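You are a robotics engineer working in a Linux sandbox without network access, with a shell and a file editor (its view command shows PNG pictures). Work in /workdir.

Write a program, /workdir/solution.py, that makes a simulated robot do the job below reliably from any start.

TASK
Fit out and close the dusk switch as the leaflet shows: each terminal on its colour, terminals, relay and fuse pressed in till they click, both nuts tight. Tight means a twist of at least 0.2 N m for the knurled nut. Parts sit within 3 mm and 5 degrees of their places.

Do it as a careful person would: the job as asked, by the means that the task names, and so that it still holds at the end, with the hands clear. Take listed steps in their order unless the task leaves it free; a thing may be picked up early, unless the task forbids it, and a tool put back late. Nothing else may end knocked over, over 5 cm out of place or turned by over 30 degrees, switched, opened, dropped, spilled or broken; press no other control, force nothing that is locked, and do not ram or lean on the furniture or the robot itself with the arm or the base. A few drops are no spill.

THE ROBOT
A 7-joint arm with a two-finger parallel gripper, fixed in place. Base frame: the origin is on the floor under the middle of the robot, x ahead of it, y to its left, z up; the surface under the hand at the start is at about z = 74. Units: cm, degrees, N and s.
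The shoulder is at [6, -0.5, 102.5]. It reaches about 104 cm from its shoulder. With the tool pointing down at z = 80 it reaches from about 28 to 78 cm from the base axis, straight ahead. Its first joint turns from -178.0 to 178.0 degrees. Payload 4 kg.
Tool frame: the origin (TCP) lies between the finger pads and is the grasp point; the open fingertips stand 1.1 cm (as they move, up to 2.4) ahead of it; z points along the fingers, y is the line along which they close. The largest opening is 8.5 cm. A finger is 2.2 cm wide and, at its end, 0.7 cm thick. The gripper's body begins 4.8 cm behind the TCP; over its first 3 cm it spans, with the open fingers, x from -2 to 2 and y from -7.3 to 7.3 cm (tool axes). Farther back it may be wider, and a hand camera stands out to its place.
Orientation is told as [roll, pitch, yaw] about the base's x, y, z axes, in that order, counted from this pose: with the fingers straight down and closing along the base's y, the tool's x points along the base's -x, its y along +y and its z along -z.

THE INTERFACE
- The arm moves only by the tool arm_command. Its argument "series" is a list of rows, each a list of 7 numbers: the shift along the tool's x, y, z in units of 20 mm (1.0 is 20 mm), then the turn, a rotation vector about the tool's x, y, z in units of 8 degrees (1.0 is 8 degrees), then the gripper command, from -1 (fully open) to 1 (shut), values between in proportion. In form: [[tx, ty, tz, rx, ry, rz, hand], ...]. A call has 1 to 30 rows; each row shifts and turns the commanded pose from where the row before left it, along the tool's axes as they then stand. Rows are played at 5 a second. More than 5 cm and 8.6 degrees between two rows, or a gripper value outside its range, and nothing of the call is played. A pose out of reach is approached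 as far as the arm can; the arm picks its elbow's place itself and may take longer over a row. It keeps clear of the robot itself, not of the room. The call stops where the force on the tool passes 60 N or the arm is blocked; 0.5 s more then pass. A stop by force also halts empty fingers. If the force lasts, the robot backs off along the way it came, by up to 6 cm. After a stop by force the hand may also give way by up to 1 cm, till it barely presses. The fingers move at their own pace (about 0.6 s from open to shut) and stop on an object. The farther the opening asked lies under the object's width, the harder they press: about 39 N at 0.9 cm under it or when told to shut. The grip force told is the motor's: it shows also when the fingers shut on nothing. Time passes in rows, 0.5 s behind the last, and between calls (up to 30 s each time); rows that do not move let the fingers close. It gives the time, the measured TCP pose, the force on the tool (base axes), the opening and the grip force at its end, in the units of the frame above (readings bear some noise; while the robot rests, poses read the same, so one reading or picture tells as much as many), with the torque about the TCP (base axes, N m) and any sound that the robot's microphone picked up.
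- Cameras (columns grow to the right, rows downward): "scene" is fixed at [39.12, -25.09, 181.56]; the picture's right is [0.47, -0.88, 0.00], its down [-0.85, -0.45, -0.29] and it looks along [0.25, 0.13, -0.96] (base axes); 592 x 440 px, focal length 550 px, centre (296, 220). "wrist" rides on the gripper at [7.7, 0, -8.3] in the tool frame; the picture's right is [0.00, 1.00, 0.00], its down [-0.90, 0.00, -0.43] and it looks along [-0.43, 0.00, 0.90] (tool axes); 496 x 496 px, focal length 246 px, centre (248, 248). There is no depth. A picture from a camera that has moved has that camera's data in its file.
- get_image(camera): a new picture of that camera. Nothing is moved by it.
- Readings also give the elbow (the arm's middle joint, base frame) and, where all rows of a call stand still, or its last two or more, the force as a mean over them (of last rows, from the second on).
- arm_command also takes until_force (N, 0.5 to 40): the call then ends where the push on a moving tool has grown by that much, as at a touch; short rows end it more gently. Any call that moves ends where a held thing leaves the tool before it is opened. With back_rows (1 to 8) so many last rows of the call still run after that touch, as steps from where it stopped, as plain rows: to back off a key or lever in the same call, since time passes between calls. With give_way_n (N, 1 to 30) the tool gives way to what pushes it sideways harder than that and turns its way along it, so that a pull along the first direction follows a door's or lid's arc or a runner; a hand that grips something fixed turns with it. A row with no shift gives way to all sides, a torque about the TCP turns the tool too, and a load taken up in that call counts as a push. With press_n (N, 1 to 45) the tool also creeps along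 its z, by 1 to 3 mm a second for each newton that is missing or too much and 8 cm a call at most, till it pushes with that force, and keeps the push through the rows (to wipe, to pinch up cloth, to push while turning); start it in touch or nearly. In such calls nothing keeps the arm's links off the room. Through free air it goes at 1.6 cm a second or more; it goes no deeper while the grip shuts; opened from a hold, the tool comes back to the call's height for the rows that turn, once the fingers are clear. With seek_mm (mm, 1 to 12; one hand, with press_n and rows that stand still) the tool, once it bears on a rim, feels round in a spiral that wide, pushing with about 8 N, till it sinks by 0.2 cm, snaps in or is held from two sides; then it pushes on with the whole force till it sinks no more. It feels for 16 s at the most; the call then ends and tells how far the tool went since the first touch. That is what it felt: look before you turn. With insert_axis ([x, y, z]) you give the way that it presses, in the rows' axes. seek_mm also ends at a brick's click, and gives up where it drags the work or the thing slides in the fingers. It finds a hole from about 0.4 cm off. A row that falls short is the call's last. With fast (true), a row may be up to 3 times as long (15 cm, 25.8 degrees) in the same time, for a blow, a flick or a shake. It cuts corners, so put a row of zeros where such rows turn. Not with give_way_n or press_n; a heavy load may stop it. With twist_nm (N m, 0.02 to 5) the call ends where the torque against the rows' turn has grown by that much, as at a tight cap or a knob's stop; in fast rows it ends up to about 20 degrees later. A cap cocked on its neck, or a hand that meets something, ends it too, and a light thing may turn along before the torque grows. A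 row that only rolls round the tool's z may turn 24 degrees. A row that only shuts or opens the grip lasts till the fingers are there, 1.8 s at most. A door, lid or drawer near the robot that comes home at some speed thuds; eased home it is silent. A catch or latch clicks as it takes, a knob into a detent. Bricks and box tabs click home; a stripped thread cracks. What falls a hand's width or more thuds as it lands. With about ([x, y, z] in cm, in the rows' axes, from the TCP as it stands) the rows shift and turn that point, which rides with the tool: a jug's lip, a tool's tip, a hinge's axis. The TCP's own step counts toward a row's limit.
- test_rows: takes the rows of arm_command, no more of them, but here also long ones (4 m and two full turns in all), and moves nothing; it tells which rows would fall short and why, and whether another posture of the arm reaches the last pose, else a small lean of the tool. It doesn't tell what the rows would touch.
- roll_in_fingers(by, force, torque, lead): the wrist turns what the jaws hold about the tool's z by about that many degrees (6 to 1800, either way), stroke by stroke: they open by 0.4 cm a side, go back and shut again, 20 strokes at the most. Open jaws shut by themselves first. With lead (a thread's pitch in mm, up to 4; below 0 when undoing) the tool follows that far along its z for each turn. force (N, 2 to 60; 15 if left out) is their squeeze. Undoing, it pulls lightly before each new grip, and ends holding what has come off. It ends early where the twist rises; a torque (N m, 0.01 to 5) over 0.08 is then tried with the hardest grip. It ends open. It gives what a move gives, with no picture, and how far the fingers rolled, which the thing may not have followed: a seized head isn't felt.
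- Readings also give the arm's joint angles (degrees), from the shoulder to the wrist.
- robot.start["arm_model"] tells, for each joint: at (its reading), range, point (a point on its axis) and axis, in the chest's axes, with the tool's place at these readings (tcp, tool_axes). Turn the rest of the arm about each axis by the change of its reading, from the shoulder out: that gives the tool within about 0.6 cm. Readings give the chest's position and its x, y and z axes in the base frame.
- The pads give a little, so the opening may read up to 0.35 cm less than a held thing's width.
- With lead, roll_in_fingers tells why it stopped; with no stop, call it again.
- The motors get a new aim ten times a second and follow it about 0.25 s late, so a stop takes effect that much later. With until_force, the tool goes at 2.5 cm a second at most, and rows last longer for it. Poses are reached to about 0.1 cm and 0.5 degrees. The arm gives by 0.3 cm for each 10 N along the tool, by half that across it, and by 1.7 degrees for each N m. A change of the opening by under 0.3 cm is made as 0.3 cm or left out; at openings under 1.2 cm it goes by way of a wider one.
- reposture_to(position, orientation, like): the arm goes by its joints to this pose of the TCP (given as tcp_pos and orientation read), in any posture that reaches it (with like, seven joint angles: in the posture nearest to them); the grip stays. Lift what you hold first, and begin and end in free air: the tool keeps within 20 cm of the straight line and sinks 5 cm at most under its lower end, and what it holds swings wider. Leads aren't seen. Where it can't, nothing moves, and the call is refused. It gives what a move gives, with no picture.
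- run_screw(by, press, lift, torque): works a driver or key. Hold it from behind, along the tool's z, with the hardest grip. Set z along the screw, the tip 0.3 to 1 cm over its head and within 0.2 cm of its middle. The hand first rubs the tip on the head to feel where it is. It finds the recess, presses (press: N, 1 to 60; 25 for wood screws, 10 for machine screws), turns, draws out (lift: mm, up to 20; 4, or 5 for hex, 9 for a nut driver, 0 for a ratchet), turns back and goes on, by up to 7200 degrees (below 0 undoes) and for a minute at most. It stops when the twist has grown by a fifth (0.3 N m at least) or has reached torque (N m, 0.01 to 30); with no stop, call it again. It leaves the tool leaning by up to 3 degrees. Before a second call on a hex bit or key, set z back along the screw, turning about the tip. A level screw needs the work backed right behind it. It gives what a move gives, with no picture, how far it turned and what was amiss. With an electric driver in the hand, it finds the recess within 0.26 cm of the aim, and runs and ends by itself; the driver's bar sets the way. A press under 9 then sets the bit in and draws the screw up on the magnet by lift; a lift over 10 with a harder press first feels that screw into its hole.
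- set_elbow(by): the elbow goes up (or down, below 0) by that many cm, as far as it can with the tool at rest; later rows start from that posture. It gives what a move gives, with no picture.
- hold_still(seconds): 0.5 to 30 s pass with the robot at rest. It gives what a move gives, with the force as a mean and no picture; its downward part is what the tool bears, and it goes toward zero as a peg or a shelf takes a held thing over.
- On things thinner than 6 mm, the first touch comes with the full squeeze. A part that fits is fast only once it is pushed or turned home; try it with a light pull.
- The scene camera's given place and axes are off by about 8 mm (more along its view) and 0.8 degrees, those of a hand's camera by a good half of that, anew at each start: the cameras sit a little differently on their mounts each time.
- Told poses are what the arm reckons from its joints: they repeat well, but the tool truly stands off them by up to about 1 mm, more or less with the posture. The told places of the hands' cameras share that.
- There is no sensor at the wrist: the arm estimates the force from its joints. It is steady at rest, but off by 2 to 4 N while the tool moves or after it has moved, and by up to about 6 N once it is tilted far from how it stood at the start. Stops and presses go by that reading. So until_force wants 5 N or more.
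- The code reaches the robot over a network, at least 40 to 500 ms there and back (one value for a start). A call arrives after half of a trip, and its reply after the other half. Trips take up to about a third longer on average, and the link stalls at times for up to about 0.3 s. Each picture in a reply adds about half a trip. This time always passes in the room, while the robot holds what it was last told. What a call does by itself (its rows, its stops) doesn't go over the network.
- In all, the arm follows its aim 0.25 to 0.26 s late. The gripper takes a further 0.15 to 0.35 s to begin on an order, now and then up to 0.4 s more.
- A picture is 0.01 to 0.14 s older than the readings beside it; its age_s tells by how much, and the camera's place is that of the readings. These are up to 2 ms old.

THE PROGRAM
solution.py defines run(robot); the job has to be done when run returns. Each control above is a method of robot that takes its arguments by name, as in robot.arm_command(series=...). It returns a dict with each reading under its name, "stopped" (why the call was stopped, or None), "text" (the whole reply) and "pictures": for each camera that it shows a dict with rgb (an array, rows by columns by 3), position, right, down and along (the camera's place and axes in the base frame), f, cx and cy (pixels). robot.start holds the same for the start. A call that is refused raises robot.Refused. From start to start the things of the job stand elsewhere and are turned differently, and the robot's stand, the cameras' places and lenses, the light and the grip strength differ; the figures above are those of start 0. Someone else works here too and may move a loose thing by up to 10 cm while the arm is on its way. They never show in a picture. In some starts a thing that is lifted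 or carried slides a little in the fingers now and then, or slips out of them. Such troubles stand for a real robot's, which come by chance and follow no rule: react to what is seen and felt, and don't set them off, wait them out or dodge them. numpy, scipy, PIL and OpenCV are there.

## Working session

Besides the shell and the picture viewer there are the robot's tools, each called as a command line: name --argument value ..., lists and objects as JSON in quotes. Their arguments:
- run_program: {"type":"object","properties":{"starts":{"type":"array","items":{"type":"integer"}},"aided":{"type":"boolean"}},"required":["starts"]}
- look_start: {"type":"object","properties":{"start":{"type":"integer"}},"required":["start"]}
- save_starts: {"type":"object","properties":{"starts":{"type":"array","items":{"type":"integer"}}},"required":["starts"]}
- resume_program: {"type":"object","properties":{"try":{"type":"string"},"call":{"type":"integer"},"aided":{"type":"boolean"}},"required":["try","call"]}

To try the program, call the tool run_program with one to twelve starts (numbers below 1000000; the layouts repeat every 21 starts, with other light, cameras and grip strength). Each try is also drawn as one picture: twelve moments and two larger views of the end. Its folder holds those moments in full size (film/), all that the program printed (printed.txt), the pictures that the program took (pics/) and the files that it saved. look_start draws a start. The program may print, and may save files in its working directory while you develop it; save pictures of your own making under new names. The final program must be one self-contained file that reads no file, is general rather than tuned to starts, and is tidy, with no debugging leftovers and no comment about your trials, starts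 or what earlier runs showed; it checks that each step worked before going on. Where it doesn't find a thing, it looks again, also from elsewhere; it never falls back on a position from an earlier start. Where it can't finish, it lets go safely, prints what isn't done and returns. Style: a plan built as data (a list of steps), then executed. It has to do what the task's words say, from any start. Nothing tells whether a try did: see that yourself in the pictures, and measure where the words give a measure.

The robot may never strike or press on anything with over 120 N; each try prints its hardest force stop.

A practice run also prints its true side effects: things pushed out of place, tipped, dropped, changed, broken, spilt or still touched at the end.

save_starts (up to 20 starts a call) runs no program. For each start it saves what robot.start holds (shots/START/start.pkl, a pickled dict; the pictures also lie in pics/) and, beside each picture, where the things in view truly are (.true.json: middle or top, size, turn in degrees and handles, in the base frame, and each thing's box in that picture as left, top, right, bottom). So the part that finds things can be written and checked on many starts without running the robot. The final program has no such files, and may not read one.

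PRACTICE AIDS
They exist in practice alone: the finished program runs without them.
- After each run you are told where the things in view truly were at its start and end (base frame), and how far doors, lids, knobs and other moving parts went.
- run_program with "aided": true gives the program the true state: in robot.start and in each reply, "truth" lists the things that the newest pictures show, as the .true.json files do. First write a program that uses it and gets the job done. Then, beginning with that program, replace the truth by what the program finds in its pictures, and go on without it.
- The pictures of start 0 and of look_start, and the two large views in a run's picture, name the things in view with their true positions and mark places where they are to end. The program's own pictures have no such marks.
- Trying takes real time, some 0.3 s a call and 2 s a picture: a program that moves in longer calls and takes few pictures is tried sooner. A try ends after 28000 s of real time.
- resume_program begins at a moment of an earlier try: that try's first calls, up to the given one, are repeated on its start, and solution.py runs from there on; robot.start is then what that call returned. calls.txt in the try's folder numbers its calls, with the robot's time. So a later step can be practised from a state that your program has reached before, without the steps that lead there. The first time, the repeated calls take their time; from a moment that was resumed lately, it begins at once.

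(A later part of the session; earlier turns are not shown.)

```bash
cd /workdir; wc -l src/*.py; cat src/00_head.py src/a_geom.py src/b_shapes.py src/b_zkinds.py
```

```text
   12 src/00_head.py
  173 src/a_geom.py
  108 src/b_shapes.py
  100 src/b_zkinds.py
  161 src/c_vision.py
  316 src/d_arm.py
  195 src/e_find.py
  174 src/f_scout.py
  189 src/g_plan.py
  158 src/h_job.py
  115 src/i_run.py
 1701 total
"""Fits out and closes the dusk switch: terminals, relay, fuse, grommets, lid and nuts, in the leaflet's order."""
import contextlib
import functools
import itertools
from dataclasses import dataclass
from operator import itemgetter

import cv2
import numpy as np
from scipy import ndimage
from scipy.spatial import ConvexHull
from scipy.spatial.transform import Rotation
# ----------------------------------------------------------------------------- geometry
X, Y, Z = np.eye(3)
TABLE = 74.0


def unit(v):
    return np.asarray(v, float) / np.linalg.norm(v)


def pose(R=None, t=(0, 0, 0)):
    T = np.eye(4)
    if R is not None:
        T[:3, :3] = R
    T[:3, 3] = t
    return T


def shift(*t):
    return pose(None, np.ravel(t))


def turn(axis, degrees):
    return pose(Rotation.from_rotvec(np.asarray(axis) * np.radians(degrees)).as_matrix())


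def flat_pose(x, y, z, yaw):
    return shift(x, y, z) @ turn(Z, yaw)


def inv(T):
    return pose(T[:3, :3].T, -T[:3, :3].T @ T[:3, 3])


def apply(T, points):
    return np.asarray(points, float) @ T[:3, :3].T + T[:3, 3]


def nudge(T, d):
    """T shifted by d[:3] and turned about its own origin by the rotation vector d[3:] (outer axes)."""
    return pose(Rotation.from_rotvec(d[3:]).as_matrix() @ T[:3, :3], T[:3, 3] + d[:3])


def gap(A, B):
    """Distance (cm) and angle (degrees) between two poses."""
    cosine = (np.trace(A[:3, :3].T @ B[:3, :3]) - 1) / 2
    return np.linalg.norm(A[:3, 3] - B[:3, 3]), np.degrees(np.arccos(np.clip(cosine, -1, 1)))


def heading(v):
    return np.degrees(np.arctan2(v[1], v[0]))


def lean(T):
    """Degrees between a pose's z axis and the vertical."""
    return np.degrees(np.arccos(np.clip(T[2, 2], -1, 1)))


def is_level(T):
    """Whether one of a pose's axes stands upright."""
    return np.abs(T[2, :3]).max() > np.cos(np.radians(0.5))


def turn_onto(T, direction):
    """T turned about its origin by the least angle that lays one of its axes along the direction."""
    along = direction @ T[:3, :3]
    nearest = np.abs(along).argmax()
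    rotation = Rotation.align_vectors([direction], [np.sign(along[nearest]) * T[:3, nearest]])[0]
    return pose(rotation.as_matrix() @ T[:3, :3], T[:3, 3])


def box(x0, x1, y0, y1, z0, z1):
    lo, hi = np.sort([[x0, y0, z0], [x1, y1, z1]], axis=0)
    return np.r_[(lo + hi) / 2, (hi - lo) / 2, 0]


def block(x, y, wx, wy, z0, z1):
    return box(x - wx / 2, x + wx / 2, y - wy / 2, y + wy / 2, z0, z1)


def rod(x, y, radius, z0, z1):
    return np.r_[x, y, (z0 + z1) / 2, radius, radius, (z1 - z0) / 2, 1]


def loop(points):
    points = np.asarray(points, float)
    return np.stack([points, np.roll(points, -1, 0)], 1)


def rectangle(x, y, wx, wy, z):
    return loop([(x + i * wx / 2, y + j * wy / 2, z) for i, j in ((-1, -1), (1, -1), (1, 1), (-1, 1))])


def circle(x, y, radius, z):
    a = np.linspace(0, 2 * np.pi, 24, endpoint=False)
    return loop(np.c_[x + radius * np.cos(a), y + radius * np.sin(a), np.full(24, z)])


def outline(solid):
    """The edges of a box or the two rims of a rod."""
    x, y, z, hx, hy, hz, is_rod = solid
    if is_rod:
        return np.r_[circle(x, y, hx, z - hz), circle(x, y, hx, z + hz)]
    low, high = (rectangle(x, y, 2 * hx, 2 * hy, z + s * hz) for s in (-1, 1))
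    return np.r_[low, high, np.stack([low[:, 0], high[:, 0]], 1)]


def prism(*profiles):
    """The edges of a body that is given by level cuts, each a list of its corners."""
    rings = [np.array(profile, float) for profile in profiles]
    return np.concatenate([loop(ring) for ring in rings] + [np.stack(pair, 1) for pair in zip(rings, rings[1:])])


class Shape:
    """A rigid thing: boxes and upright rods that fill it, and the edges that a camera can see on it."""

    def __init__(self, solids, edges=None, marks=(), spacing=0.15):
        self.solids = np.array(solids)
        self.spacing = spacing
        self.edges = np.concatenate([*(map(outline, self.solids) if edges is None else edges), *marks])
        along = self.edges[:, 1] - self.edges[:, 0]
        lengths = np.linalg.norm(along, axis=1)
        counts = np.maximum(1, np.round(lengths / spacing - 1)).astype(int)
        self.owner = np.repeat(np.arange(len(counts)), counts)
        self.part = np.concatenate([np.arange(1, n + 1) / (n + 1) for n in counts])
        self.points = self.edges[self.owner, 0] + self.part[:, None] * along[self.owner]
        self.tangents = (along / lengths[:, None])[self.owner]
        self.corners = np.unique(np.concatenate([outline(s)[:, 0] for s in self.solids]), axis=0)
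        self.probes = np.r_[self.points, self.corners]
        self.low, self.high = self.corners.min(0), self.corners.max(0)
        self.middle, self.radius = (self.low + self.high) / 2, np.linalg.norm(self.high - self.low) / 2

    def hides(self, eye, points, shrink=0.02):
        """Which points lie behind the shape as seen from the eye (all in the shape's frame)."""
        start = (eye - self.solids[:, :3])[None]
        ray = (points - eye)[:, None] + 1e-9
        half = self.solids[None, :, 3:6] - shrink
        a, b = (-half - start) / ray, (half - start) / ray
        near, far = np.minimum(a, b).max(2), np.maximum(a, b).min(2)
        qa = (ray[..., :2] ** 2).sum(2)
        qb = (ray[..., :2] * start[..., :2]).sum(2)
        root = np.sqrt(np.maximum(qb ** 2 - qa * ((start[..., :2] ** 2).sum(2) - half[..., 0] ** 2), 0))
        is_rod = self.solids[:, 6] > 0
        near = np.where(is_rod, np.maximum(near, (-qb - root) / qa), near)
        far = np.where(is_rod, np.minimum(far, (-qb + root) / qa), far)
        return ((near < far) & (near < 1) & (far > 0)).any(1)

    def distance(self, points):
        """Distance of points from the shape, negative inside."""
        d = np.abs(points[:, None] - self.solids[None, :, :3])
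        is_rod = self.solids[:, 6] > 0
        d[:, is_rod, 0] = np.hypot(d[:, is_rod, 0], d[:, is_rod, 1])
        d[:, is_rod, 1] = -1e3
        d -= self.solids[None, :, 3:6]
        return (np.linalg.norm(np.maximum(d, 0), axis=2) + np.minimum(d.max(2), 0)).min(1)

    def nearest(self, points, enough):
        """The least distance of the points from the shape, counted up to enough."""
        near = points[(np.abs(points - self.middle) < self.high - self.middle + enough).all(1)]
        return self.distance(near).min(initial=enough) if len(near) else enough

    def seen_from(self, eye):
        """Points and tangents of the edges in sight, with the contours of rods."""
        points, tangents = [self.points], [self.tangents]
        for x, y, z, r, _, hz, _ in self.solids[self.solids[:, 6] > 0]:
            away = np.hypot(eye[0] - x, eye[1] - y)
            heights = z + np.arange(self.spacing - hz, hz - self.spacing / 2, self.spacing)
            for side in (-1, 1) if away > 2 * r else ():
                a = np.arctan2(eye[1] - y, eye[0] - x) + side * np.arccos(r / away)
                points.append(np.outer(heights, Z) + [x + r * np.cos(a), y + r * np.sin(a), 0])
                tangents.append(np.tile(Z, (len(heights), 1)))
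        points, tangents = np.concatenate(points), np.concatenate(tangents)
        keep = ~self.hides(eye, points)
        return points[keep], tangents[keep]
# ----------------------------------------------------------------------------- the things of the job
BAYS_X = (-0.4, -2.1, -3.8)
STUD_Y, STUD_TOP = 5.6, 8.1
FLOOR, BAY_TOP, SOCKET_TOP, NOTCH_FOOT, WALL_TOP = 1.6, 2.5, 2.8, 2.4, 4.0
RELAY_XY, FUSE_XY, NOTCH_X = (3.0, 1.5), (3.0, -2.2), 6.8
BOARD_TOP, POCKET_TOP = 0.87, 2.0
FUSE_POCKET = shift(4.5, 5, POCKET_TOP + 1.08)


def case_shape():
    solids = [block(0, 0, 17, 13.6, 0, 0.95), block(0, 0, 14, 9, 0, FLOOR),
              block(*RELAY_XY, 3.24, 2.64, 0, SOCKET_TOP), block(*FUSE_XY, 3.24, 1.44, 0, SOCKET_TOP)]
    edges = [rectangle(0, 0, 17.03, 13.58, 0.95), rectangle(BAYS_X[1], 0, 5.24, 3.25, BAY_TOP),
             rectangle(*RELAY_XY, 3.25, 2.64, SOCKET_TOP), rectangle(*FUSE_XY, 3.24, 1.44, SOCKET_TOP),
             rectangle(RELAY_XY[0], RELAY_XY[1] + 0.6, 0.55, 0.15, SOCKET_TOP)]
    for x in BAYS_X:
        edges += [rectangle(x, 0, 1.2, 2.6, BAY_TOP), rectangle(x, 0, 1.2, 5.58, FLOOR + 0.01)]
    for s in (-1, 1):
        rim = [(-7, 4.5), (7, 4.5), (7, 0.8), (6.6, 0.8), (6.6, 4.1), (-6.6, 4.1), (-6.6, 0.8), (-7, 0.8)]
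        solids += [block(0, 4.3 * s, 14, 0.4, 0, WALL_TOP), block(NOTCH_X * s, 0, 0.4, 9, 0, NOTCH_FOOT),
                   block(NOTCH_X * s, 2.65, 0.4, 3.7, 0, WALL_TOP), block(NOTCH_X * s, -2.65, 0.4, 3.7, 0, WALL_TOP),
                   rod(0, STUD_Y * s, 0.72, 0, 5.92), rod(0, STUD_Y * s, 0.25, 5.92, STUD_TOP),
                   block(BAYS_X[1], 1.47 * s, 5.2, 0.26, 0, BAY_TOP),
                   block(BAYS_X[1] + 2.47 * s, 0, 0.26, 3.2, 0, BAY_TOP),
                   block(BAYS_X[1] + 0.85 * s, 0, 0.42, 3.2, 0, BAY_TOP)]
        edges += [loop([(x, y * s, WALL_TOP) for x, y in rim]), rectangle(NOTCH_X * s, 0, 0.4, 1.6, NOTCH_FOOT),
                  circle(0, STUD_Y * s, 0.72, 5.92),
                  rectangle(RELAY_XY[0] + 0.7 * s, RELAY_XY[1] - 0.3, 0.15, 0.55, SOCKET_TOP),
                  rectangle(FUSE_XY[0] + 0.8 * s, FUSE_XY[1], 0.85, 0.15, SOCKET_TOP)]
    return Shape(solids, edges, spacing=0.25)


def lid_shape():
    body, collar = block(0, 0, 14, 9, 0, 2.8), rod(0, 0, 1.6, 2.8, 4.4)
    ears = [rod(0, s * STUD_Y, 1.15, 1.95, 2.75) for s in (-1, 1)]
    rims = [circle(0, s * STUD_Y, r, 2.75) for s in (-1, 1) for r in (1.15, 0.34)]
    return Shape([body, collar, *ears, rod(0, 0, 0.9, 4.4, 5.4)], [outline(body), outline(collar), *rims], spacing=0.25)


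def board_shape(pockets):
    solids = [block(0, 0, 22, 28, 0, BOARD_TOP)]
    edges = [rectangle(0, 0, 22, 28, BOARD_TOP)]
    for x, y, top, (wide, long), (hole_wide, hole_long) in pockets:
        for s in (-1, 1):
            solids += [box(x + s * hole_wide / 2, x + s * wide / 2, y - long / 2, y + long / 2, 0, top),
                       box(x - wide / 2, x + wide / 2, y + s * hole_long / 2, y + s * long / 2, 0, top)]
        edges += [outline(block(x, y, wide, long, BOARD_TOP, top)), rectangle(x, y, hole_wide, hole_long, top)]
    return Shape(solids, edges, spacing=0.3)


def chamfered(x, wx, wy, half, inset, rise):
    """The solids and edges of a block whose foot is chamfered."""
    cuts = [rectangle(x, 0, wx - 2 * i, wy - 2 * i, z)[:, 0] for i, z in ((0, half), (0, rise - half), (inset, -half))]
    return [block(x, 0, wx, wy, rise - half, half), block(x, 0, wx - 2 * inset, wy - 2 * inset, -half, 0)], prism(*cuts)


def terminal_shape():
    solids, edges = chamfered(0, 1.2, 2.6, 1.5, 0.155, 0.165)
    return Shape(solids, [edges], [circle(0, y, 0.36, 1.5) for y in (-0.7, 0.7)])


def grommet_shape():
    waist = [(0.25, 0.77), (0.25, 1.2), (0.65, 1.2), (0.65, -1.2), (0.25, -1.2), (0.25, -0.77)]
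    solids = [block(0, 0, 0.5, 1.54, -0.55, 0.98)]
    edges = [loop([(s * x, s * y, 0.98) for s in (1, -1) for x, y in waist]), np.delete(outline(solids[0]), range(4, 8), 0)]
    for s in (-1, 1):
        flange, flange_edges = chamfered(0.45 * s, 0.4, 2.4, 0.98, 0.1, 0.2)
        solids += flange
        edges += [flange_edges[4:], *(circle(0, 0.1, r, 0.66 * s)[..., [2, 0, 1]] for r in (0.28, 0.51))]
    return Shape(solids, edges)


CASE = case_shape()
LID = lid_shape()
CLOSING_BOARD = board_shape([])
ELECTRICS_BOARD = board_shape([(x, -6, 1.7, (2.92, 4.32), (1.35, 2.75)) for x in (-6, 0, 6)] +
                              [(-4, 5, POCKET_TOP, (3.3, 3.1), (1.75, 1.55)),
                               (*FUSE_POCKET[:2, 3], POCKET_TOP, (4.1, 1.82), (2.52, 0.22))])
LEAFLET = Shape([box(-21, 21, 0, 12, 0, 30.4)], [loop([(-21, 0, 0), (21, 0, 0), (21, 0, 30.4), (-21, 0, 30.4)])], spacing=0.5)
TERMINAL = terminal_shape()
RELAY = Shape([block(0, 0, 2.56, 2.16, -1.38, 1.38), block(0, 0.6, 0.54, 0.16, -2.38, -1.38),
               *(block(x, -0.3, 0.16, 0.54, -2.38, -1.38) for x in (-0.7, 0.7))],
              marks=[loop([(0, 1, 1.39), (-0.62, -0.02, 1.39), (0.62, -0.02, 1.39)])])
FUSE = Shape([block(0, 0, 2.86, 0.85, -1.08, 1.08), *(block(x, 0, 0.83, 0.1, -2.1, -1.08) for x in (-0.8, 0.8))])
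GROMMET = grommet_shape()
NUT = Shape([rod(0, 0, 1.32, -0.5, 0.5), rod(0, 0, 0.73, -1.0, -0.5)], marks=[circle(0, 0, 0.34, z) for z in (0.5, -1.0)])


def fingertip(opening):
    """How far the fingertips stand ahead of the TCP."""
    return np.sqrt(5.75 ** 2 - (opening / 2 - 0.55) ** 2) - 3.3


def finger_solids(opening):
    tip, h = fingertip(opening), opening / 2
    return [box(-wide, wide, s * (h + inner), s * (h + outer), tip - back, tip - front) for s in (-1, 1)
            for wide, inner, outer, front, back in
            ((1.1, 0, 0.72, 0, 3.75), (0.8, 0.7, 1.35, 0.9, 3.75), (1.4, 0.1, 2.6, 3.75, 5.8))]


@functools.cache
def hand_shape(opening):
    """The hand, its camera and the wrist in the tool frame; all but the fingers with some room to spare."""
    tip = fingertip(opening)
    return Shape(finger_solids(opening) + [
        block(0, 0, 4.2, opening + 7.4, tip - 7.5, tip - 4.4), block(0, 0, 4.6, 14.8, -9.5, -4.6),
        rod(0, 0, 4.6, -14, -7.6), rod(0, 0, 5.2, -36, -14), box(4, 10.6, -2.8, 2.8, -13, -6.9),
        box(0, 8.5, -5.2, 5.2, -20, -13)], spacing=0.5)
# ----------------------------------------------------------------------------- the loose parts and how to hold them
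@dataclass
class Grasps:
    """Ways to hold a part: tool poses in its frame, the widths held, and how firm each hold is (0 to 1)."""
    tools: np.ndarray
    widths: np.ndarray
    firmness: np.ndarray


@dataclass(eq=False)
class Kind:
    """A sort of loose part. Its z points up when it is fitted.

    body is its main solid, twins are the turns that leave it the same, and handles are pairs of opposite faces,
    each as a frame whose y is the line to close along and the half sizes of the block between them. sides are the
    axes that can point up while it lies on the table, and entry is how deep it goes into its seat.
    """
    shape: Shape
    body: np.ndarray
    twins: list
    handles: list
    sides: list
    entry: float

    def skin(self):
        """Points spread evenly over the body, and their normals scaled by the area each stands for."""
        corners = outline(self.body)[:, 0]
        hull = ConvexHull(corners)
        triangles = corners[hull.simplices]
        areas = np.linalg.norm(np.cross(triangles[:, 1] - triangles[:, 0], triangles[:, 2] - triangles[:, 0]), axis=1)
        count, rng = 260, np.random.default_rng(0)
        which = np.searchsorted(np.cumsum(areas), (np.arange(count) + 0.5) / count * areas.sum())
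        points = np.einsum('nk,nkj->nj', rng.dirichlet(np.ones(3), count), triangles[which])
        return points, hull.equations[which, :3] * hull.area / count

    def same(self, A, B, distance, angle):
        """Whether two poses of the part differ by less than so much, its symmetries allowed for."""
        return any(np.less(gap(A @ twin, B), (distance, angle)).all() for twin in self.twins)

    def grasps(self):
        found = []
        for frame, half in self.handles:
            narrow = half[0] < 0.2
            face = np.array(list(itertools.product(np.linspace(-0.9, 0.9, 10), [0], np.linspace(-0.9, 0.9, 10)))) * half
            full = min(1, 2.2 * 1.9 / (4 * half[0] * half[2]))
            for flip, angle in itertools.product((0, 180), range(0, 360, 15 if narrow else 5)):
                aim = turn(Z, flip) @ turn(Y, angle)
                across, _, along = (face @ aim[:3, :3]).T
                for side, depth in itertools.product((0,) if narrow else (0, -0.3, 0.3, -0.6, 0.6),
                                                     along.min() + np.arange(0.6, 2.7, 0.15)):
                    covered = (np.abs(across - side) < 1.1) & (along < depth)
                    if covered.mean() > 0.25 * full and depth < along.max() + 0.4:
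                        askew = np.linalg.norm(face[covered].mean(0))
                        found.append((frame @ aim @ shift(side, 0, depth - fingertip(2 * half[1])), 2 * half[1],
                                      min(1, covered.mean() / full) - 0.1 * askew - 0.1 * abs(side)))
        tools, widths, firmness = map(np.array, zip(*found))
        free = np.ones(len(tools), bool)
        for x, side in itertools.product((-1.1, 1.1), (-1, 1)):
            corner = np.c_[np.full(len(tools), x), side * (widths / 2 + 0.3), fingertip(widths), np.ones(len(tools))]
            free &= self.shape.distance(np.einsum('nij,nj->ni', tools, corner)[:, :3]) > 0.15
        return Grasps(tools[free], widths[free], firmness[free])


def flat_handles(body, *axes):
    frames = {'x': turn(Z, 90), 'y': np.eye(4), 'z': turn(X, 90)}
    return [(frames[axis], np.abs(body[3:6] @ frames[axis][:3, :3])) for axis in axes]


def round_handles(solid):
    return [(shift(solid[:3]) @ turn(Z, angle), np.array([0.15, solid[3], solid[5]])) for angle in range(0, 180, 15)]


def block_kind(shape, body, twins, axes, sides, entry):
    return Kind(shape, body, twins, flat_handles(body, *axes), sides, entry)


HALF_TURNS = [np.eye(4), turn(Z, 180)]
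TERMINAL_KIND = block_kind(TERMINAL, block(0, 0, 1.2, 2.6, -1.5, 1.5), HALF_TURNS, 'xyz', [X, -X, Y, -Y], 0.9)
RELAY_KIND = block_kind(RELAY, RELAY.solids[0], [np.eye(4)], 'xy', [X, -X, Y, -Y], 1.0)
FUSE_KIND = block_kind(FUSE, FUSE.solids[0], HALF_TURNS, 'xy', [Y, -Y], 1.02)
GROMMET_KIND = block_kind(GROMMET, block(0, 0, 1.3, 2.4, -0.98, 0.98), HALF_TURNS, 'xyz', [X, -X, Y, -Y], 2.03)
NUT_KIND = Kind(NUT, NUT.solids[0], [turn(Z, angle) for angle in range(0, 360, 15)], round_handles(NUT.solids[0]),
                [apply(turn(Z, angle) @ turn(Y, 55), Z) for angle in range(0, 360, 30)], 1.35)
LID_KIND = Kind(LID, LID.solids[0], HALF_TURNS, round_handles(LID.solids[1]), [], 2.15)


@dataclass(eq=False)
class Part:
    name: str
    kind: Kind
    colour: str


PARTS = {part.name: part for part in [
    *(Part(f'{colour} terminal', TERMINAL_KIND, colour) for colour in ('yellow', 'black', 'red')),
    Part('relay', RELAY_KIND, 'blue'), Part('fuse', FUSE_KIND, 'green'), Part('lid', LID_KIND, 'pale'),
    *(Part(f'{which} grommet', GROMMET_KIND, 'black') for which in ('first', 'second')),
    *(Part(f'{which} nut', NUT_KIND, 'yellow') for which in ('first', 'second'))]}
```

```bash
cd /workdir; cat src/c_vision.py
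```

```text
# ----------------------------------------------------------------------------- pictures and edge fitting
FLAT = (3, 3, 0, 0, 0, 0.5)
LEVEL = (1, 1, 0.3, 0, 0, 0.5)
FREE = (1, 1, 1, 0.5, 0.5, 0.5)

# Conditions on log(red / green), log(green / blue) and log(brightness) that all have to be positive.
TINTS = {
    'red': lambda a, b, v: [(a - 0.6 * b - 0.25) / 0.1],
    'yellow': lambda a, b, v: [np.maximum((b - 0.54) / 0.1, np.minimum((v - 0.62) / 0.1, 0.3)), (b - 1.2 * a + 0.1) / 0.1],
    'green': lambda a, b, v: [(-a - 0.04) / 0.06, (b + 0.02) / 0.06],
    'blue': lambda a, b, v: [(-b - 0.1) / 0.05, (-a - 0.04) / 0.06],
    'black': lambda a, b, v: [(0.16 - a - b - 0.05 * np.minimum(v + 1, 0)) / 0.07, (0.1 - v) / 0.3,
                              (a + 0.17) / 0.06, (b + 0.17) / 0.06],
    'pale': lambda a, b, v: [(0.18 - a - b) / 0.08, (v + 0.3) / 0.3, (a + b + 0.25) / 0.08],
    'board': lambda a, b, v: [(b - 0.23) / 0.04, (v + 0.4) / 0.3],
}


@dataclass
class Thing:
    name: str
    shape: Shape
    pose: np.ndarray
    views: tuple = ()


class Camera:
    """What is learnt about the hand camera: its true seat against the told one, and its colour cast."""

    def __init__(self):
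        self.seat = np.eye(4)
        self.grey = np.full(3, 128.0)

    def balance(self, view, table_points):
        """Takes the colour of a neutral grey from the wood of the table."""
        pixels = view.pixels(table_points)
        self.grey = np.median(sample(view.rgb, pixels[view.shows(pixels)][None])[0], axis=0) * (0.87, 1, 1.2)


class View:
    """One picture of the hand camera."""

    def __init__(self, picture, camera, tool, opening):
        axes = np.array([picture['right'], picture['down'], picture['along']], float).T
        self.told = pose(Rotation.from_matrix(axes).as_matrix(), picture['position'])
        self.camera, self.tool = camera, tool
        self.f, self.centre = picture['f'], np.array([picture['cx'], picture['cy']]) - 0.5
        self.rgb = cv2.GaussianBlur(picture['rgb'].astype(np.float32), (0, 0), 0.6)
        self.tints = {}
        self.free = np.zeros(self.rgb.shape[:2], np.uint8)
        self.free[3:int(self.centre[1] + 0.34 * self.f), 3:-3] = 1
        between = int(min(opening / 2, 1.5) * self.f / 13)
        self.free[3:int(self.centre[1] + 0.62 * self.f), int(self.centre[0]) - between:int(self.centre[0]) + between + 2] = 1
        for solid in finger_solids(opening):
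            grown = solid + [0, 0, 0, 0.1, 0.1, 0.1, 0]
            corners = self.pixels(apply(tool, outline(grown).reshape(-1, 3)))
            cv2.fillConvexPoly(self.free, cv2.convexHull(np.round(corners).astype(np.int32)), 0)

    @property
    def pose(self):
        return self.told @ self.camera.seat

    @property
    def eye(self):
        return self.pose[:3, 3]

    def pixels(self, points):
        P = apply(inv(self.pose), points)
        return P[..., :2] / np.maximum(P[..., 2:], 0.1) * self.f + self.centre

    def shows(self, pixels):
        u, v = np.moveaxis(np.clip(np.round(pixels), 0, np.array(self.free.shape[::-1]) - 1).astype(int), -1, 0)
        return self.free[v, u] > 0

    def tint(self, colour):
        """How surely each pixel has that colour, from -1 to 1; 0 where the hand hides it."""
        key = (colour, *self.camera.grey)
        if key not in self.tints:
            r, g, b = np.moveaxis(np.log(self.rgb / self.camera.grey + 0.04), 2, 0)
            sure = np.clip(np.min(TINTS[colour](r - g, g - b, g), axis=0), -1, 1)
            self.tints[key] = (sure * self.free).astype(np.float32)
        return self.tints[key]

    def find_edges(self, pixels, normals, reach):
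        """Offset along each normal to the most likely colour edge, and that edge's contrast."""
        steps = np.arange(-reach - 1, reach + 1.01, 0.5)
        lines = pixels[:, None] + steps[None, :, None] * normals[:, None]
        across = normals[:, None, ::-1] * [-1, 1]
        profile = sum(sample(self.rgb, lines + k * across, cv2.INTER_CUBIC) for k in (-1, 0, 1)) / 3
        slope = np.linalg.norm(profile[:, 2:] - profile[:, :-2], axis=2)
        before, here, after = slope[:, :-2], slope[:, 1:-1], slope[:, 2:]
        merit = here * (here >= after) * (here > before) * np.exp(-1.5 * (steps[2:-2] / reach) ** 2)
        at = np.arange(len(merit)), merit.argmax(1)
        fine = 0.25 * (before[at] - after[at]) / np.minimum(before[at] - 2 * here[at] + after[at], -1e-6)
        return steps[2:-2][at[1]] + np.clip(fine, -0.5, 0.5), here[at] * (merit[at] > 0)


def sample(image, pixels, method=cv2.INTER_LINEAR):
    """Image values at pixels given as an array of rows by columns by 2."""
    return cv2.remap(image, pixels.astype(np.float32), None, method, borderMode=cv2.BORDER_REPLICATE)


def in_sight(view, points, blockers):
    seen = view.shows(view.pixels(points))
    for thing in blockers:
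        back = inv(thing.pose)
        seen[seen] = ~thing.shape.hides(apply(back, view.eye), apply(back, points[seen]))
    return seen


def match_edges(shape, T, view, reach, blockers):
    """The shape's edge points in sight, their normals in the picture, offsets to picture edges and contrasts."""
    points, tangents = shape.seen_from(apply(inv(T), view.eye))
    points, tangents = apply(T, points), tangents @ T[:3, :3].T
    pixels = view.pixels(points)
    along = view.pixels(points + 0.1 * tangents) - pixels
    length = np.linalg.norm(along, axis=1)
    keep = in_sight(view, points, blockers) & (length > 0.25 * length.max(initial=0))
    if not keep.any():
        return np.zeros((0, 3)), np.zeros((0, 2)), np.zeros(0), np.zeros(0)
    normals = along[keep, ::-1] * [-1, 1] / length[keep, None]
    return points[keep], normals, *view.find_edges(pixels[keep], normals, reach)


def edge_support(shape, T, views, blockers=()):
    """The share of the shape's edges in sight that the pictures bear out (0 to 1)."""
    matches = [match_edges(shape, T, view, 2, blockers) for view in views]
    offsets, contrasts = (np.concatenate([m[k] for m in matches]) for k in (2, 3))
    return float((np.exp(-offsets ** 2) * np.clip((contrasts - 2) / 6, 0, 1)).sum() / max(len(offsets), 30))


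def fit_edges(shape, T, views, freedom, reaches=(4, 3, 2, 2, 1.5), blockers=(), axes=np.eye(3), calibrate=False):
    """Moves the pose till the shape's edges lie on those of the pictures.

    freedom is the expected error of the pose along and about the given axes (cm, radians); with calibrate the
    camera's seat is fitted as well.
    """
    basis = np.kron(np.eye(2), axes) * freedom
    seat_basis = np.diag([1, 1, 1, 0.02, 0.02, 0.02]) * calibrate
    total = np.zeros(12)
    for reach in reaches:
        rows, offsets, weights = [], [], []
        for view in views:
            points, normals, offset, contrast = match_edges(shape, T, view, reach, blockers)
            local = apply(inv(view.pose), points)
            pull = np.c_[normals, -(normals * local[:, :2]).sum(1) / local[:, 2]] * view.f / local[:, 2:]
            outer = pull @ view.pose[:3, :3].T
            rows.append(np.c_[np.c_[outer, np.cross(points - T[:3, 3], outer)] @ basis,
                              -np.c_[pull, np.cross(local, pull)] @ seat_basis])
            offsets.append(offset)
            weights.append(np.clip((contrast - 3) / 25, 0, 1))
        J, offsets, weights = map(np.concatenate, (rows, offsets, weights))
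        step = np.zeros(12)
        for scale in (reach, reach / 2, reach / 4, reach / 4):
            w = weights / (1 + ((offsets - J @ step) / scale) ** 2) / reach
            step = np.linalg.solve((J.T * w) @ J + np.eye(12), (J.T * w) @ offsets - total)
        total += step
        T = nudge(T, basis @ step[:6])
        if calibrate:
            views[0].camera.seat = views[0].camera.seat @ nudge(np.eye(4), seat_basis @ step[6:])
    return T
```

```bash
cd /workdir; cat src/d_arm.py
```

```text
# ----------------------------------------------------------------------------- the arm
DOWN = turn(Y, 180)
CAMERA_IN_TOOL = shift(7.69, 0, -8.29) @ turn(Y, -25.47) @ turn(Z, 90)
WIDE_OPEN = 8.5


class Trouble(Exception):
    """A step didn't work out; it may be tried again."""


class NoWay(Trouble):
    """The arm has no free way to a pose; nothing was moved."""


def spin(axes, angles):
    """Rotation matrices about one axis by many angles (radians)."""
    return Rotation.from_rotvec(np.multiply.outer(angles, axes)).as_matrix()


class Kinematics:
    """The arm's joints, from the model that the robot tells."""

    def __init__(self, start, world):
        self.world = world
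        model = start['arm_model']
        chest = pose(np.array(start['chest axes']).T, start['chest position'])
        self.zero = np.array(model['at'])
        self.limits = np.array(model['range'])
        self.points = apply(chest, model['point'])
        self.axes = np.array([unit(chest[:3, :3] @ axis) for axis in model['axis']])
        self.tool = chest @ pose(Rotation.from_matrix(np.array(model['tool_axes']).T).as_matrix(), model['tcp'])
        self.shoulder = np.r_[self.points[0, :2], self.points[1, 2]]
        self.upper, self.fore, self.hand = 42.08, 31.43, 30.95

    def forward(self, q):
        """Tool poses, joint points and joint axes for rows of joint angles."""
        T = np.tile(np.eye(4), (len(q), 1, 1))
        points, axes = [], []
        for point, axis, angles in zip(self.points, self.axes, np.radians(q - self.zero).T):
            points.append(T[:, :3, :3] @ point + T[:, :3, 3])
            axes.append(T[:, :3, :3] @ axis)
            step = np.tile(np.eye(4), (len(q), 1, 1))
            step[:, :3, :3] = spin(axis, angles)
            step[:, :3, 3] = point - step[:, :3, :3] @ point
            T = T @ step
        return T @ self.tool, np.stack(points, 1), np.stack(axes, 1)

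    def postures(self, T):
        """Elbow-up postures for a tool pose, one for each swing of the elbow, and how awkward each is."""
        swing = np.radians(np.arange(-60, 61, 10))
        span = T[:3, 3] - self.hand * T[:3, 2] - self.shoulder
        far = np.linalg.norm(span)
        bend = (far ** 2 - self.upper ** 2 - self.fore ** 2) / (2 * self.upper * self.fore)
        if not -0.75 < bend < np.cos(np.radians(16)):
            return np.zeros((len(swing), 7)), np.full(len(swing), np.inf)
        ahead = span / far
        up = unit(Z - ahead[2] * ahead)
        along = (self.upper ** 2 - self.fore ** 2 + far ** 2) / (2 * far)
        elbow = ahead * along + np.sqrt(self.upper ** 2 - along ** 2) * (
            np.outer(np.cos(swing), up) + np.outer(np.sin(swing), np.cross(ahead, up)))
        R, q = np.tile(np.eye(3), (len(swing), 1, 1)), []
        for sense, link in ((1, elbow), (-1, span - elbow), (-1, T[:3, 2])):
            d = np.einsum('nji,nj->ni', R, np.broadcast_to(link, elbow.shape))
            about, off = np.arctan2(d[:, 1], d[:, 0]), np.arctan2(np.hypot(d[:, 0], d[:, 1]), d[:, 2])
            R = R @ spin(Z, about) @ spin(Y, off)
            q += [sense * about, off]
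        d = R.transpose(0, 2, 1) @ T[:3, 0]
        q = np.degrees(np.stack(q + [-np.arctan2(-d[:, 1], -d[:, 0])], 1))
        room = np.minimum(q - self.limits[:, 0], self.limits[:, 1] - q).min(1)
        cost = swing ** 2 + np.exp((12 - room) / 6) + np.exp((18 - q[:, 5]) / 6) + np.exp((bend - 0.95) / 0.04)
        cost += 0.5 * np.radians(q[:, 2]) ** 2 + 0.2 * np.radians(q[:, 4]) ** 2
        elbow += self.shoulder
        return q, np.where((room > 7) & (elbow[:, 2] > TABLE + 25) & (self.world.off_walls(elbow) > 10), cost, np.inf)

    def effort(self, *poses):
        """How awkward it is to pass these poses in one posture; infinite where that can't be done."""
        return self.passage(poses)[1].min()

    def passage(self, poses):
        q, cost = self.postures(poses[0])
        for T in poses[1:]:
            other, other_cost = self.postures(T)
            cost = np.where(np.abs(other - q).max(1) < 75, np.maximum(cost, other_cost), np.inf)
        return q, cost

    def exact(self, q, T):
        """The joint angles near q that put the tool at T."""
        for _ in range(5):
            (now,), (points,), (axes,) = self.forward(q[None])
            error = np.r_[(T[:3, 3] - now[:3, 3]) / 30, Rotation.from_matrix(T[:3, :3] @ now[:3, :3].T).as_rotvec()]
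            J = np.r_[np.cross(axes, now[:3, 3] - points).T / 30, axes.T]
            q = q + np.degrees(J.T @ np.linalg.solve(J @ J.T + 1e-4 * np.eye(6), error))
        return q


class World:
    """Where the things stand, as far as they have been seen."""

    def __init__(self):
        self.things = {}
        self.middle = None

    def put(self, name, shape, T, views=()):
        self.things[name] = Thing(name, shape, T, tuple(views))

    def others(self, *names):
        return [thing for name, thing in self.things.items() if name not in names]

    def off_walls(self, points):
        """How far points are from what may stand behind and beside the table, in whose middle the case is."""
        if self.middle is None:
            return np.full(points.shape[:-1], np.inf)
        off = points - self.middle
        return np.minimum(36 - off[..., 0], 65 - np.abs(off[..., 1]))

    def at_work(self, points):
        """Which points are on the part of the table where things of the job can be."""
        off = points - self.middle
        return (np.abs(off[..., 0] + 6) < 32) & (np.abs(off[..., 1]) < 50) & (np.linalg.norm(points[..., :2], axis=-1) < 98)

    def over_case(self, point):
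        return bool((np.abs(apply(inv(self.things['case'].pose), point))[:2] < (8, 7)).all())

    def ground(self, point):
        """The height of the table or board under a point."""
        boards = [thing for thing in self.others() if thing.name.endswith('board')]
        return TABLE + BOARD_TOP * any((np.abs(apply(inv(b.pose), point)) < b.shape.high)[:2].all() for b in boards)

    def clearance(self, shape, T, ignore=(), enough=3.0):
        """The least distance of a shape from the table, the walls and the things, counted up to enough."""
        things, back = self.others(*ignore), inv(T)
        corners = apply(T, shape.corners)
        least = min(enough, corners[:, 2].min() - TABLE, self.off_walls(corners).min())
        middles = np.reshape([apply(back @ thing.pose, thing.shape.middle) for thing in things], (-1, 3))
        for thing, away in zip(things, shape.distance(middles)):
            if least >= 0 and away - thing.shape.radius < least:
                between = back @ thing.pose
                least = thing.shape.nearest(apply(inv(between), shape.probes), least)
                least = shape.nearest(apply(between, thing.shape.corners), least)
        return least


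class Arm:
    """Moves the tool and keeps the newest readings."""

    def __init__(self, robot, world):
        self.robot, self.world = robot, world
        self.kinematics = Kinematics(robot.start, world)
        self.camera = Camera()
        self.reading = robot.start
        self.asked = WIDE_OPEN
        self.load = None
        self.heard = ''

    @property
    def tool(self):
        R = Rotation.from_euler('xyz', self.reading['orientation'], degrees=True).as_matrix()
        return pose(R, self.reading['tcp_pos']) @ DOWN

    @property
    def opening(self):
        return self.reading['gripper_width']

    @property
    def clicked(self):
        """Whether something has snapped home, and not come out again, since the sounds were last forgotten."""
        return self.heard.rfind('snap') > self.heard.rfind('pop')

    @property
    def joints(self):
        return np.array(self.reading['joint angles'])

    def call(self, control, **arguments):
        try:
            self.reading = getattr(self.robot, control)(**arguments)
        except self.robot.Refused as refusal:
            raise NoWay(f'{control} was refused: {refusal}') from refusal
        self.heard += str(self.reading.get('heard', ''))
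        return self.reading

    def play(self, rows, **options):
        """Plays rows of six numbers (cm and degrees in the tool's axes) with the present grip."""
        grip = float(np.clip(1 - 2 * self.asked / WIDE_OPEN, -1, 1))
        series = [[float(v) for v in np.asarray(row) / (2, 2, 2, 8, 8, 8)] + [grip] for row in rows]
        return self.call('arm_command', series=series, **options)

    def rest(self, rows=2, **options):
        return self.play(np.zeros((rows, 6)), **options)

    def grip(self, opening):
        self.asked = float(np.clip(opening, 0, WIDE_OPEN))
        return self.rest(4)

    def line(self, T, step=2.5, **options):
        """Goes straight to a pose by steps of at most that many cm; tells whether it went without a stop."""
        now = self.tool
        distance, angle = gap(now, T)
        count = int(np.clip(np.ceil(max(distance / step, angle / 5)), 1, 30))
        twist = Rotation.from_matrix(now[:3, :3].T @ T[:3, :3]).as_rotvec() / count
        stride = now[:3, :3].T @ (T[:3, 3] - now[:3, 3]) / count
        rows = [np.r_[Rotation.from_rotvec(-k * twist).apply(stride), np.degrees(twist)] for k in range(count)]
        return not self.play(rows, **options)['stopped']

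    def settle(self, T, tolerance=0.06, step=2.5):
        """Goes straight to a pose in free air and corrects what the joints' friction leaves over."""
        for _ in range(4):
            if not self.line(T, step):
                raise Trouble(f"the arm stopped on its way: {self.reading['stopped']}")
            distance, angle = gap(self.tool, T)
            if distance < tolerance and angle < 0.5:
                break
        if distance > 0.3 or angle > 1.5:
            raise Trouble('the arm fell short of a pose')

    def rise(self, height):
        self.line(shift(height * Z) @ self.tool, 1.0)

    def push(self, forces, is_home):
        """Presses along the tool with one force after another till the thing is home; tells whether it is."""
        for force in forces:
            if not is_home():
                self.rest(6, press_n=force)
        return is_home()

    def clearance(self, T, opening=None, ignore=(), enough=3.0):
        """The room around the hand, and around what it holds, at a tool pose."""
        hand = hand_shape(round(self.opening if opening is None else opening, 1))
        room = self.world.clearance(hand, T, ignore, enough)
        if self.load:
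            room = self.world.clearance(self.load.shape, T @ self.load.pose, ignore, room)
        return room

    def sweep_is_clear(self, q0, q1):
        """Whether the even turn of all joints from one posture to another passes through free air."""
        count = int(np.abs(q1 - q0).max() / 6) + 4
        tools = self.kinematics.forward(np.linspace(q0, q1, count))[0]
        path = tools[:, :3, 3]
        if np.linalg.norm(path - np.linspace(path[0], path[-1], count), axis=1).max() > 16:
            return False
        if path[:, 2].min() < min(path[0, 2], path[-1, 2]) - 4:
            return False
        room = min(2.5, 0.8 * self.clearance(tools[0]), 0.8 * self.clearance(tools[-1]))
        return room > 0.4 and all(self.clearance(T, enough=room) >= room for T in tools[1:-1])

    def routes(self, q):
        """Chains of postures from the present one to q, the shortest first."""
        ends = []
        for posture in (self.joints, q):
            T = self.kinematics.forward(posture[None])[0][0]
            raised = [shift(0, 0, up) @ shift(-inward * unit(T[:3, 3] * (1, 1, 0))) @ T
                      for up, inward in ((7, 2), (14, 8))]
            ends.append([[]] + [[self.kinematics.exact(posture, R)] for R in raised if self.kinematics.effort(R) < np.inf])
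        homes = [np.array([np.clip((self.joints[0] + q[0]) / 2, -30, 30), 15, 0, 88, 0, 77, roll])
                 for roll in ((self.joints[6] + q[6]) / 2, 0)]
        for middle in ([], homes[:1], homes[1:]):
            for first, last in itertools.product(*ends):
                yield first + middle + last + [q]

    def travel(self, T, *onward):
        """Goes through free air to T, in a posture that also suits the poses that are to follow."""
        postures, costs = self.kinematics.passage((T, *onward))
        costs = costs + np.abs(postures - self.joints).max(1) / 400
        for k in np.argsort(costs)[:min(3, np.isfinite(costs).sum())]:
            for route in self.routes(self.kinematics.exact(postures[k], T)):
                if all(self.sweep_is_clear(a, b) for a, b in zip([self.joints] + route, route)):
                    with contextlib.suppress(NoWay):
                        for q in route:
                            self.reposture(q)
                        return
        raise NoWay('there is no free way for the arm')

    def go_home(self):
        """Goes to a posture high over the front of the table."""
        q = np.array([np.clip(heading(self.tool[:3, 3]), -30, 30), 15, 0, 88, 0, 77, self.joints[6]])
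        self.reposture(q)

    def reposture(self, q):
        """Turns the joints to a posture; a long way that the robot refuses is gone in halves."""
        T = self.kinematics.forward(q[None])[0][0]
        angles = Rotation.from_matrix((T @ DOWN)[:3, :3]).as_euler('xyz', degrees=True)
        try:
            self.call('reposture_to', position=T[:3, 3].tolist(), orientation=angles.tolist(), like=q.tolist())
        except NoWay:
            if np.abs(q - self.joints).max() < 60:
                raise
            self.reposture((q + self.joints) / 2)
            self.reposture(q)
        if self.reading['stopped'] or gap(self.tool, T)[0] > 1.5:
            raise Trouble(f"the arm didn't arrive: {self.reading['stopped']}")

    def picture(self):
        self.rest(1)
        picture = self.robot.get_image(camera='wrist')['pictures']['wrist']
        return View(picture, self.camera, self.tool, self.opening)

    def view_poses(self, point, bearing, slant, distance, rolls):
        """Tool poses from which the camera sees a point, slanted from the vertical towards a bearing."""
        towards = apply(turn(Z, bearing) @ turn(Y, slant), Z)
        eye = shift(point + distance * towards) @ turn(apply(turn(Z, bearing), Y), slant)
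        aims = ((4, 0), (20, 0), (16, 22), (16, -22)) if distance < 30 else ((20, 0),)
        for roll, (pitch, side) in itertools.product(rolls, aims):
            yield eye @ turn(Z, roll) @ DOWN @ turn(Z, 90) @ turn(X, -pitch) @ turn(Y, side) @ inv(CAMERA_IN_TOOL)

    def look(self, point, bearing, slant, distance, rolls=range(0, 360, 20)):
        """A picture of a point from about that side, or None where the arm can't get there."""
        for slant, distance in ((slant, distance), (slant, distance + 3), (0.6 * slant, distance + 5)):
            options = []
            for T in self.view_poses(np.asarray(point, float), bearing, slant, distance, rolls):
                cost = self.kinematics.effort(T) + gap(self.tool, T)[1] / 60 + (lean(T @ DOWN) / 30) ** 2
                options += [(cost, T)] if cost < np.inf else []
            for _, T in sorted(options, key=lambda option: option[0])[:25]:
                if self.clearance(T) > 2:
                    with contextlib.suppress(NoWay):
                        self.travel(T)
                        return self.picture()
        return None
```

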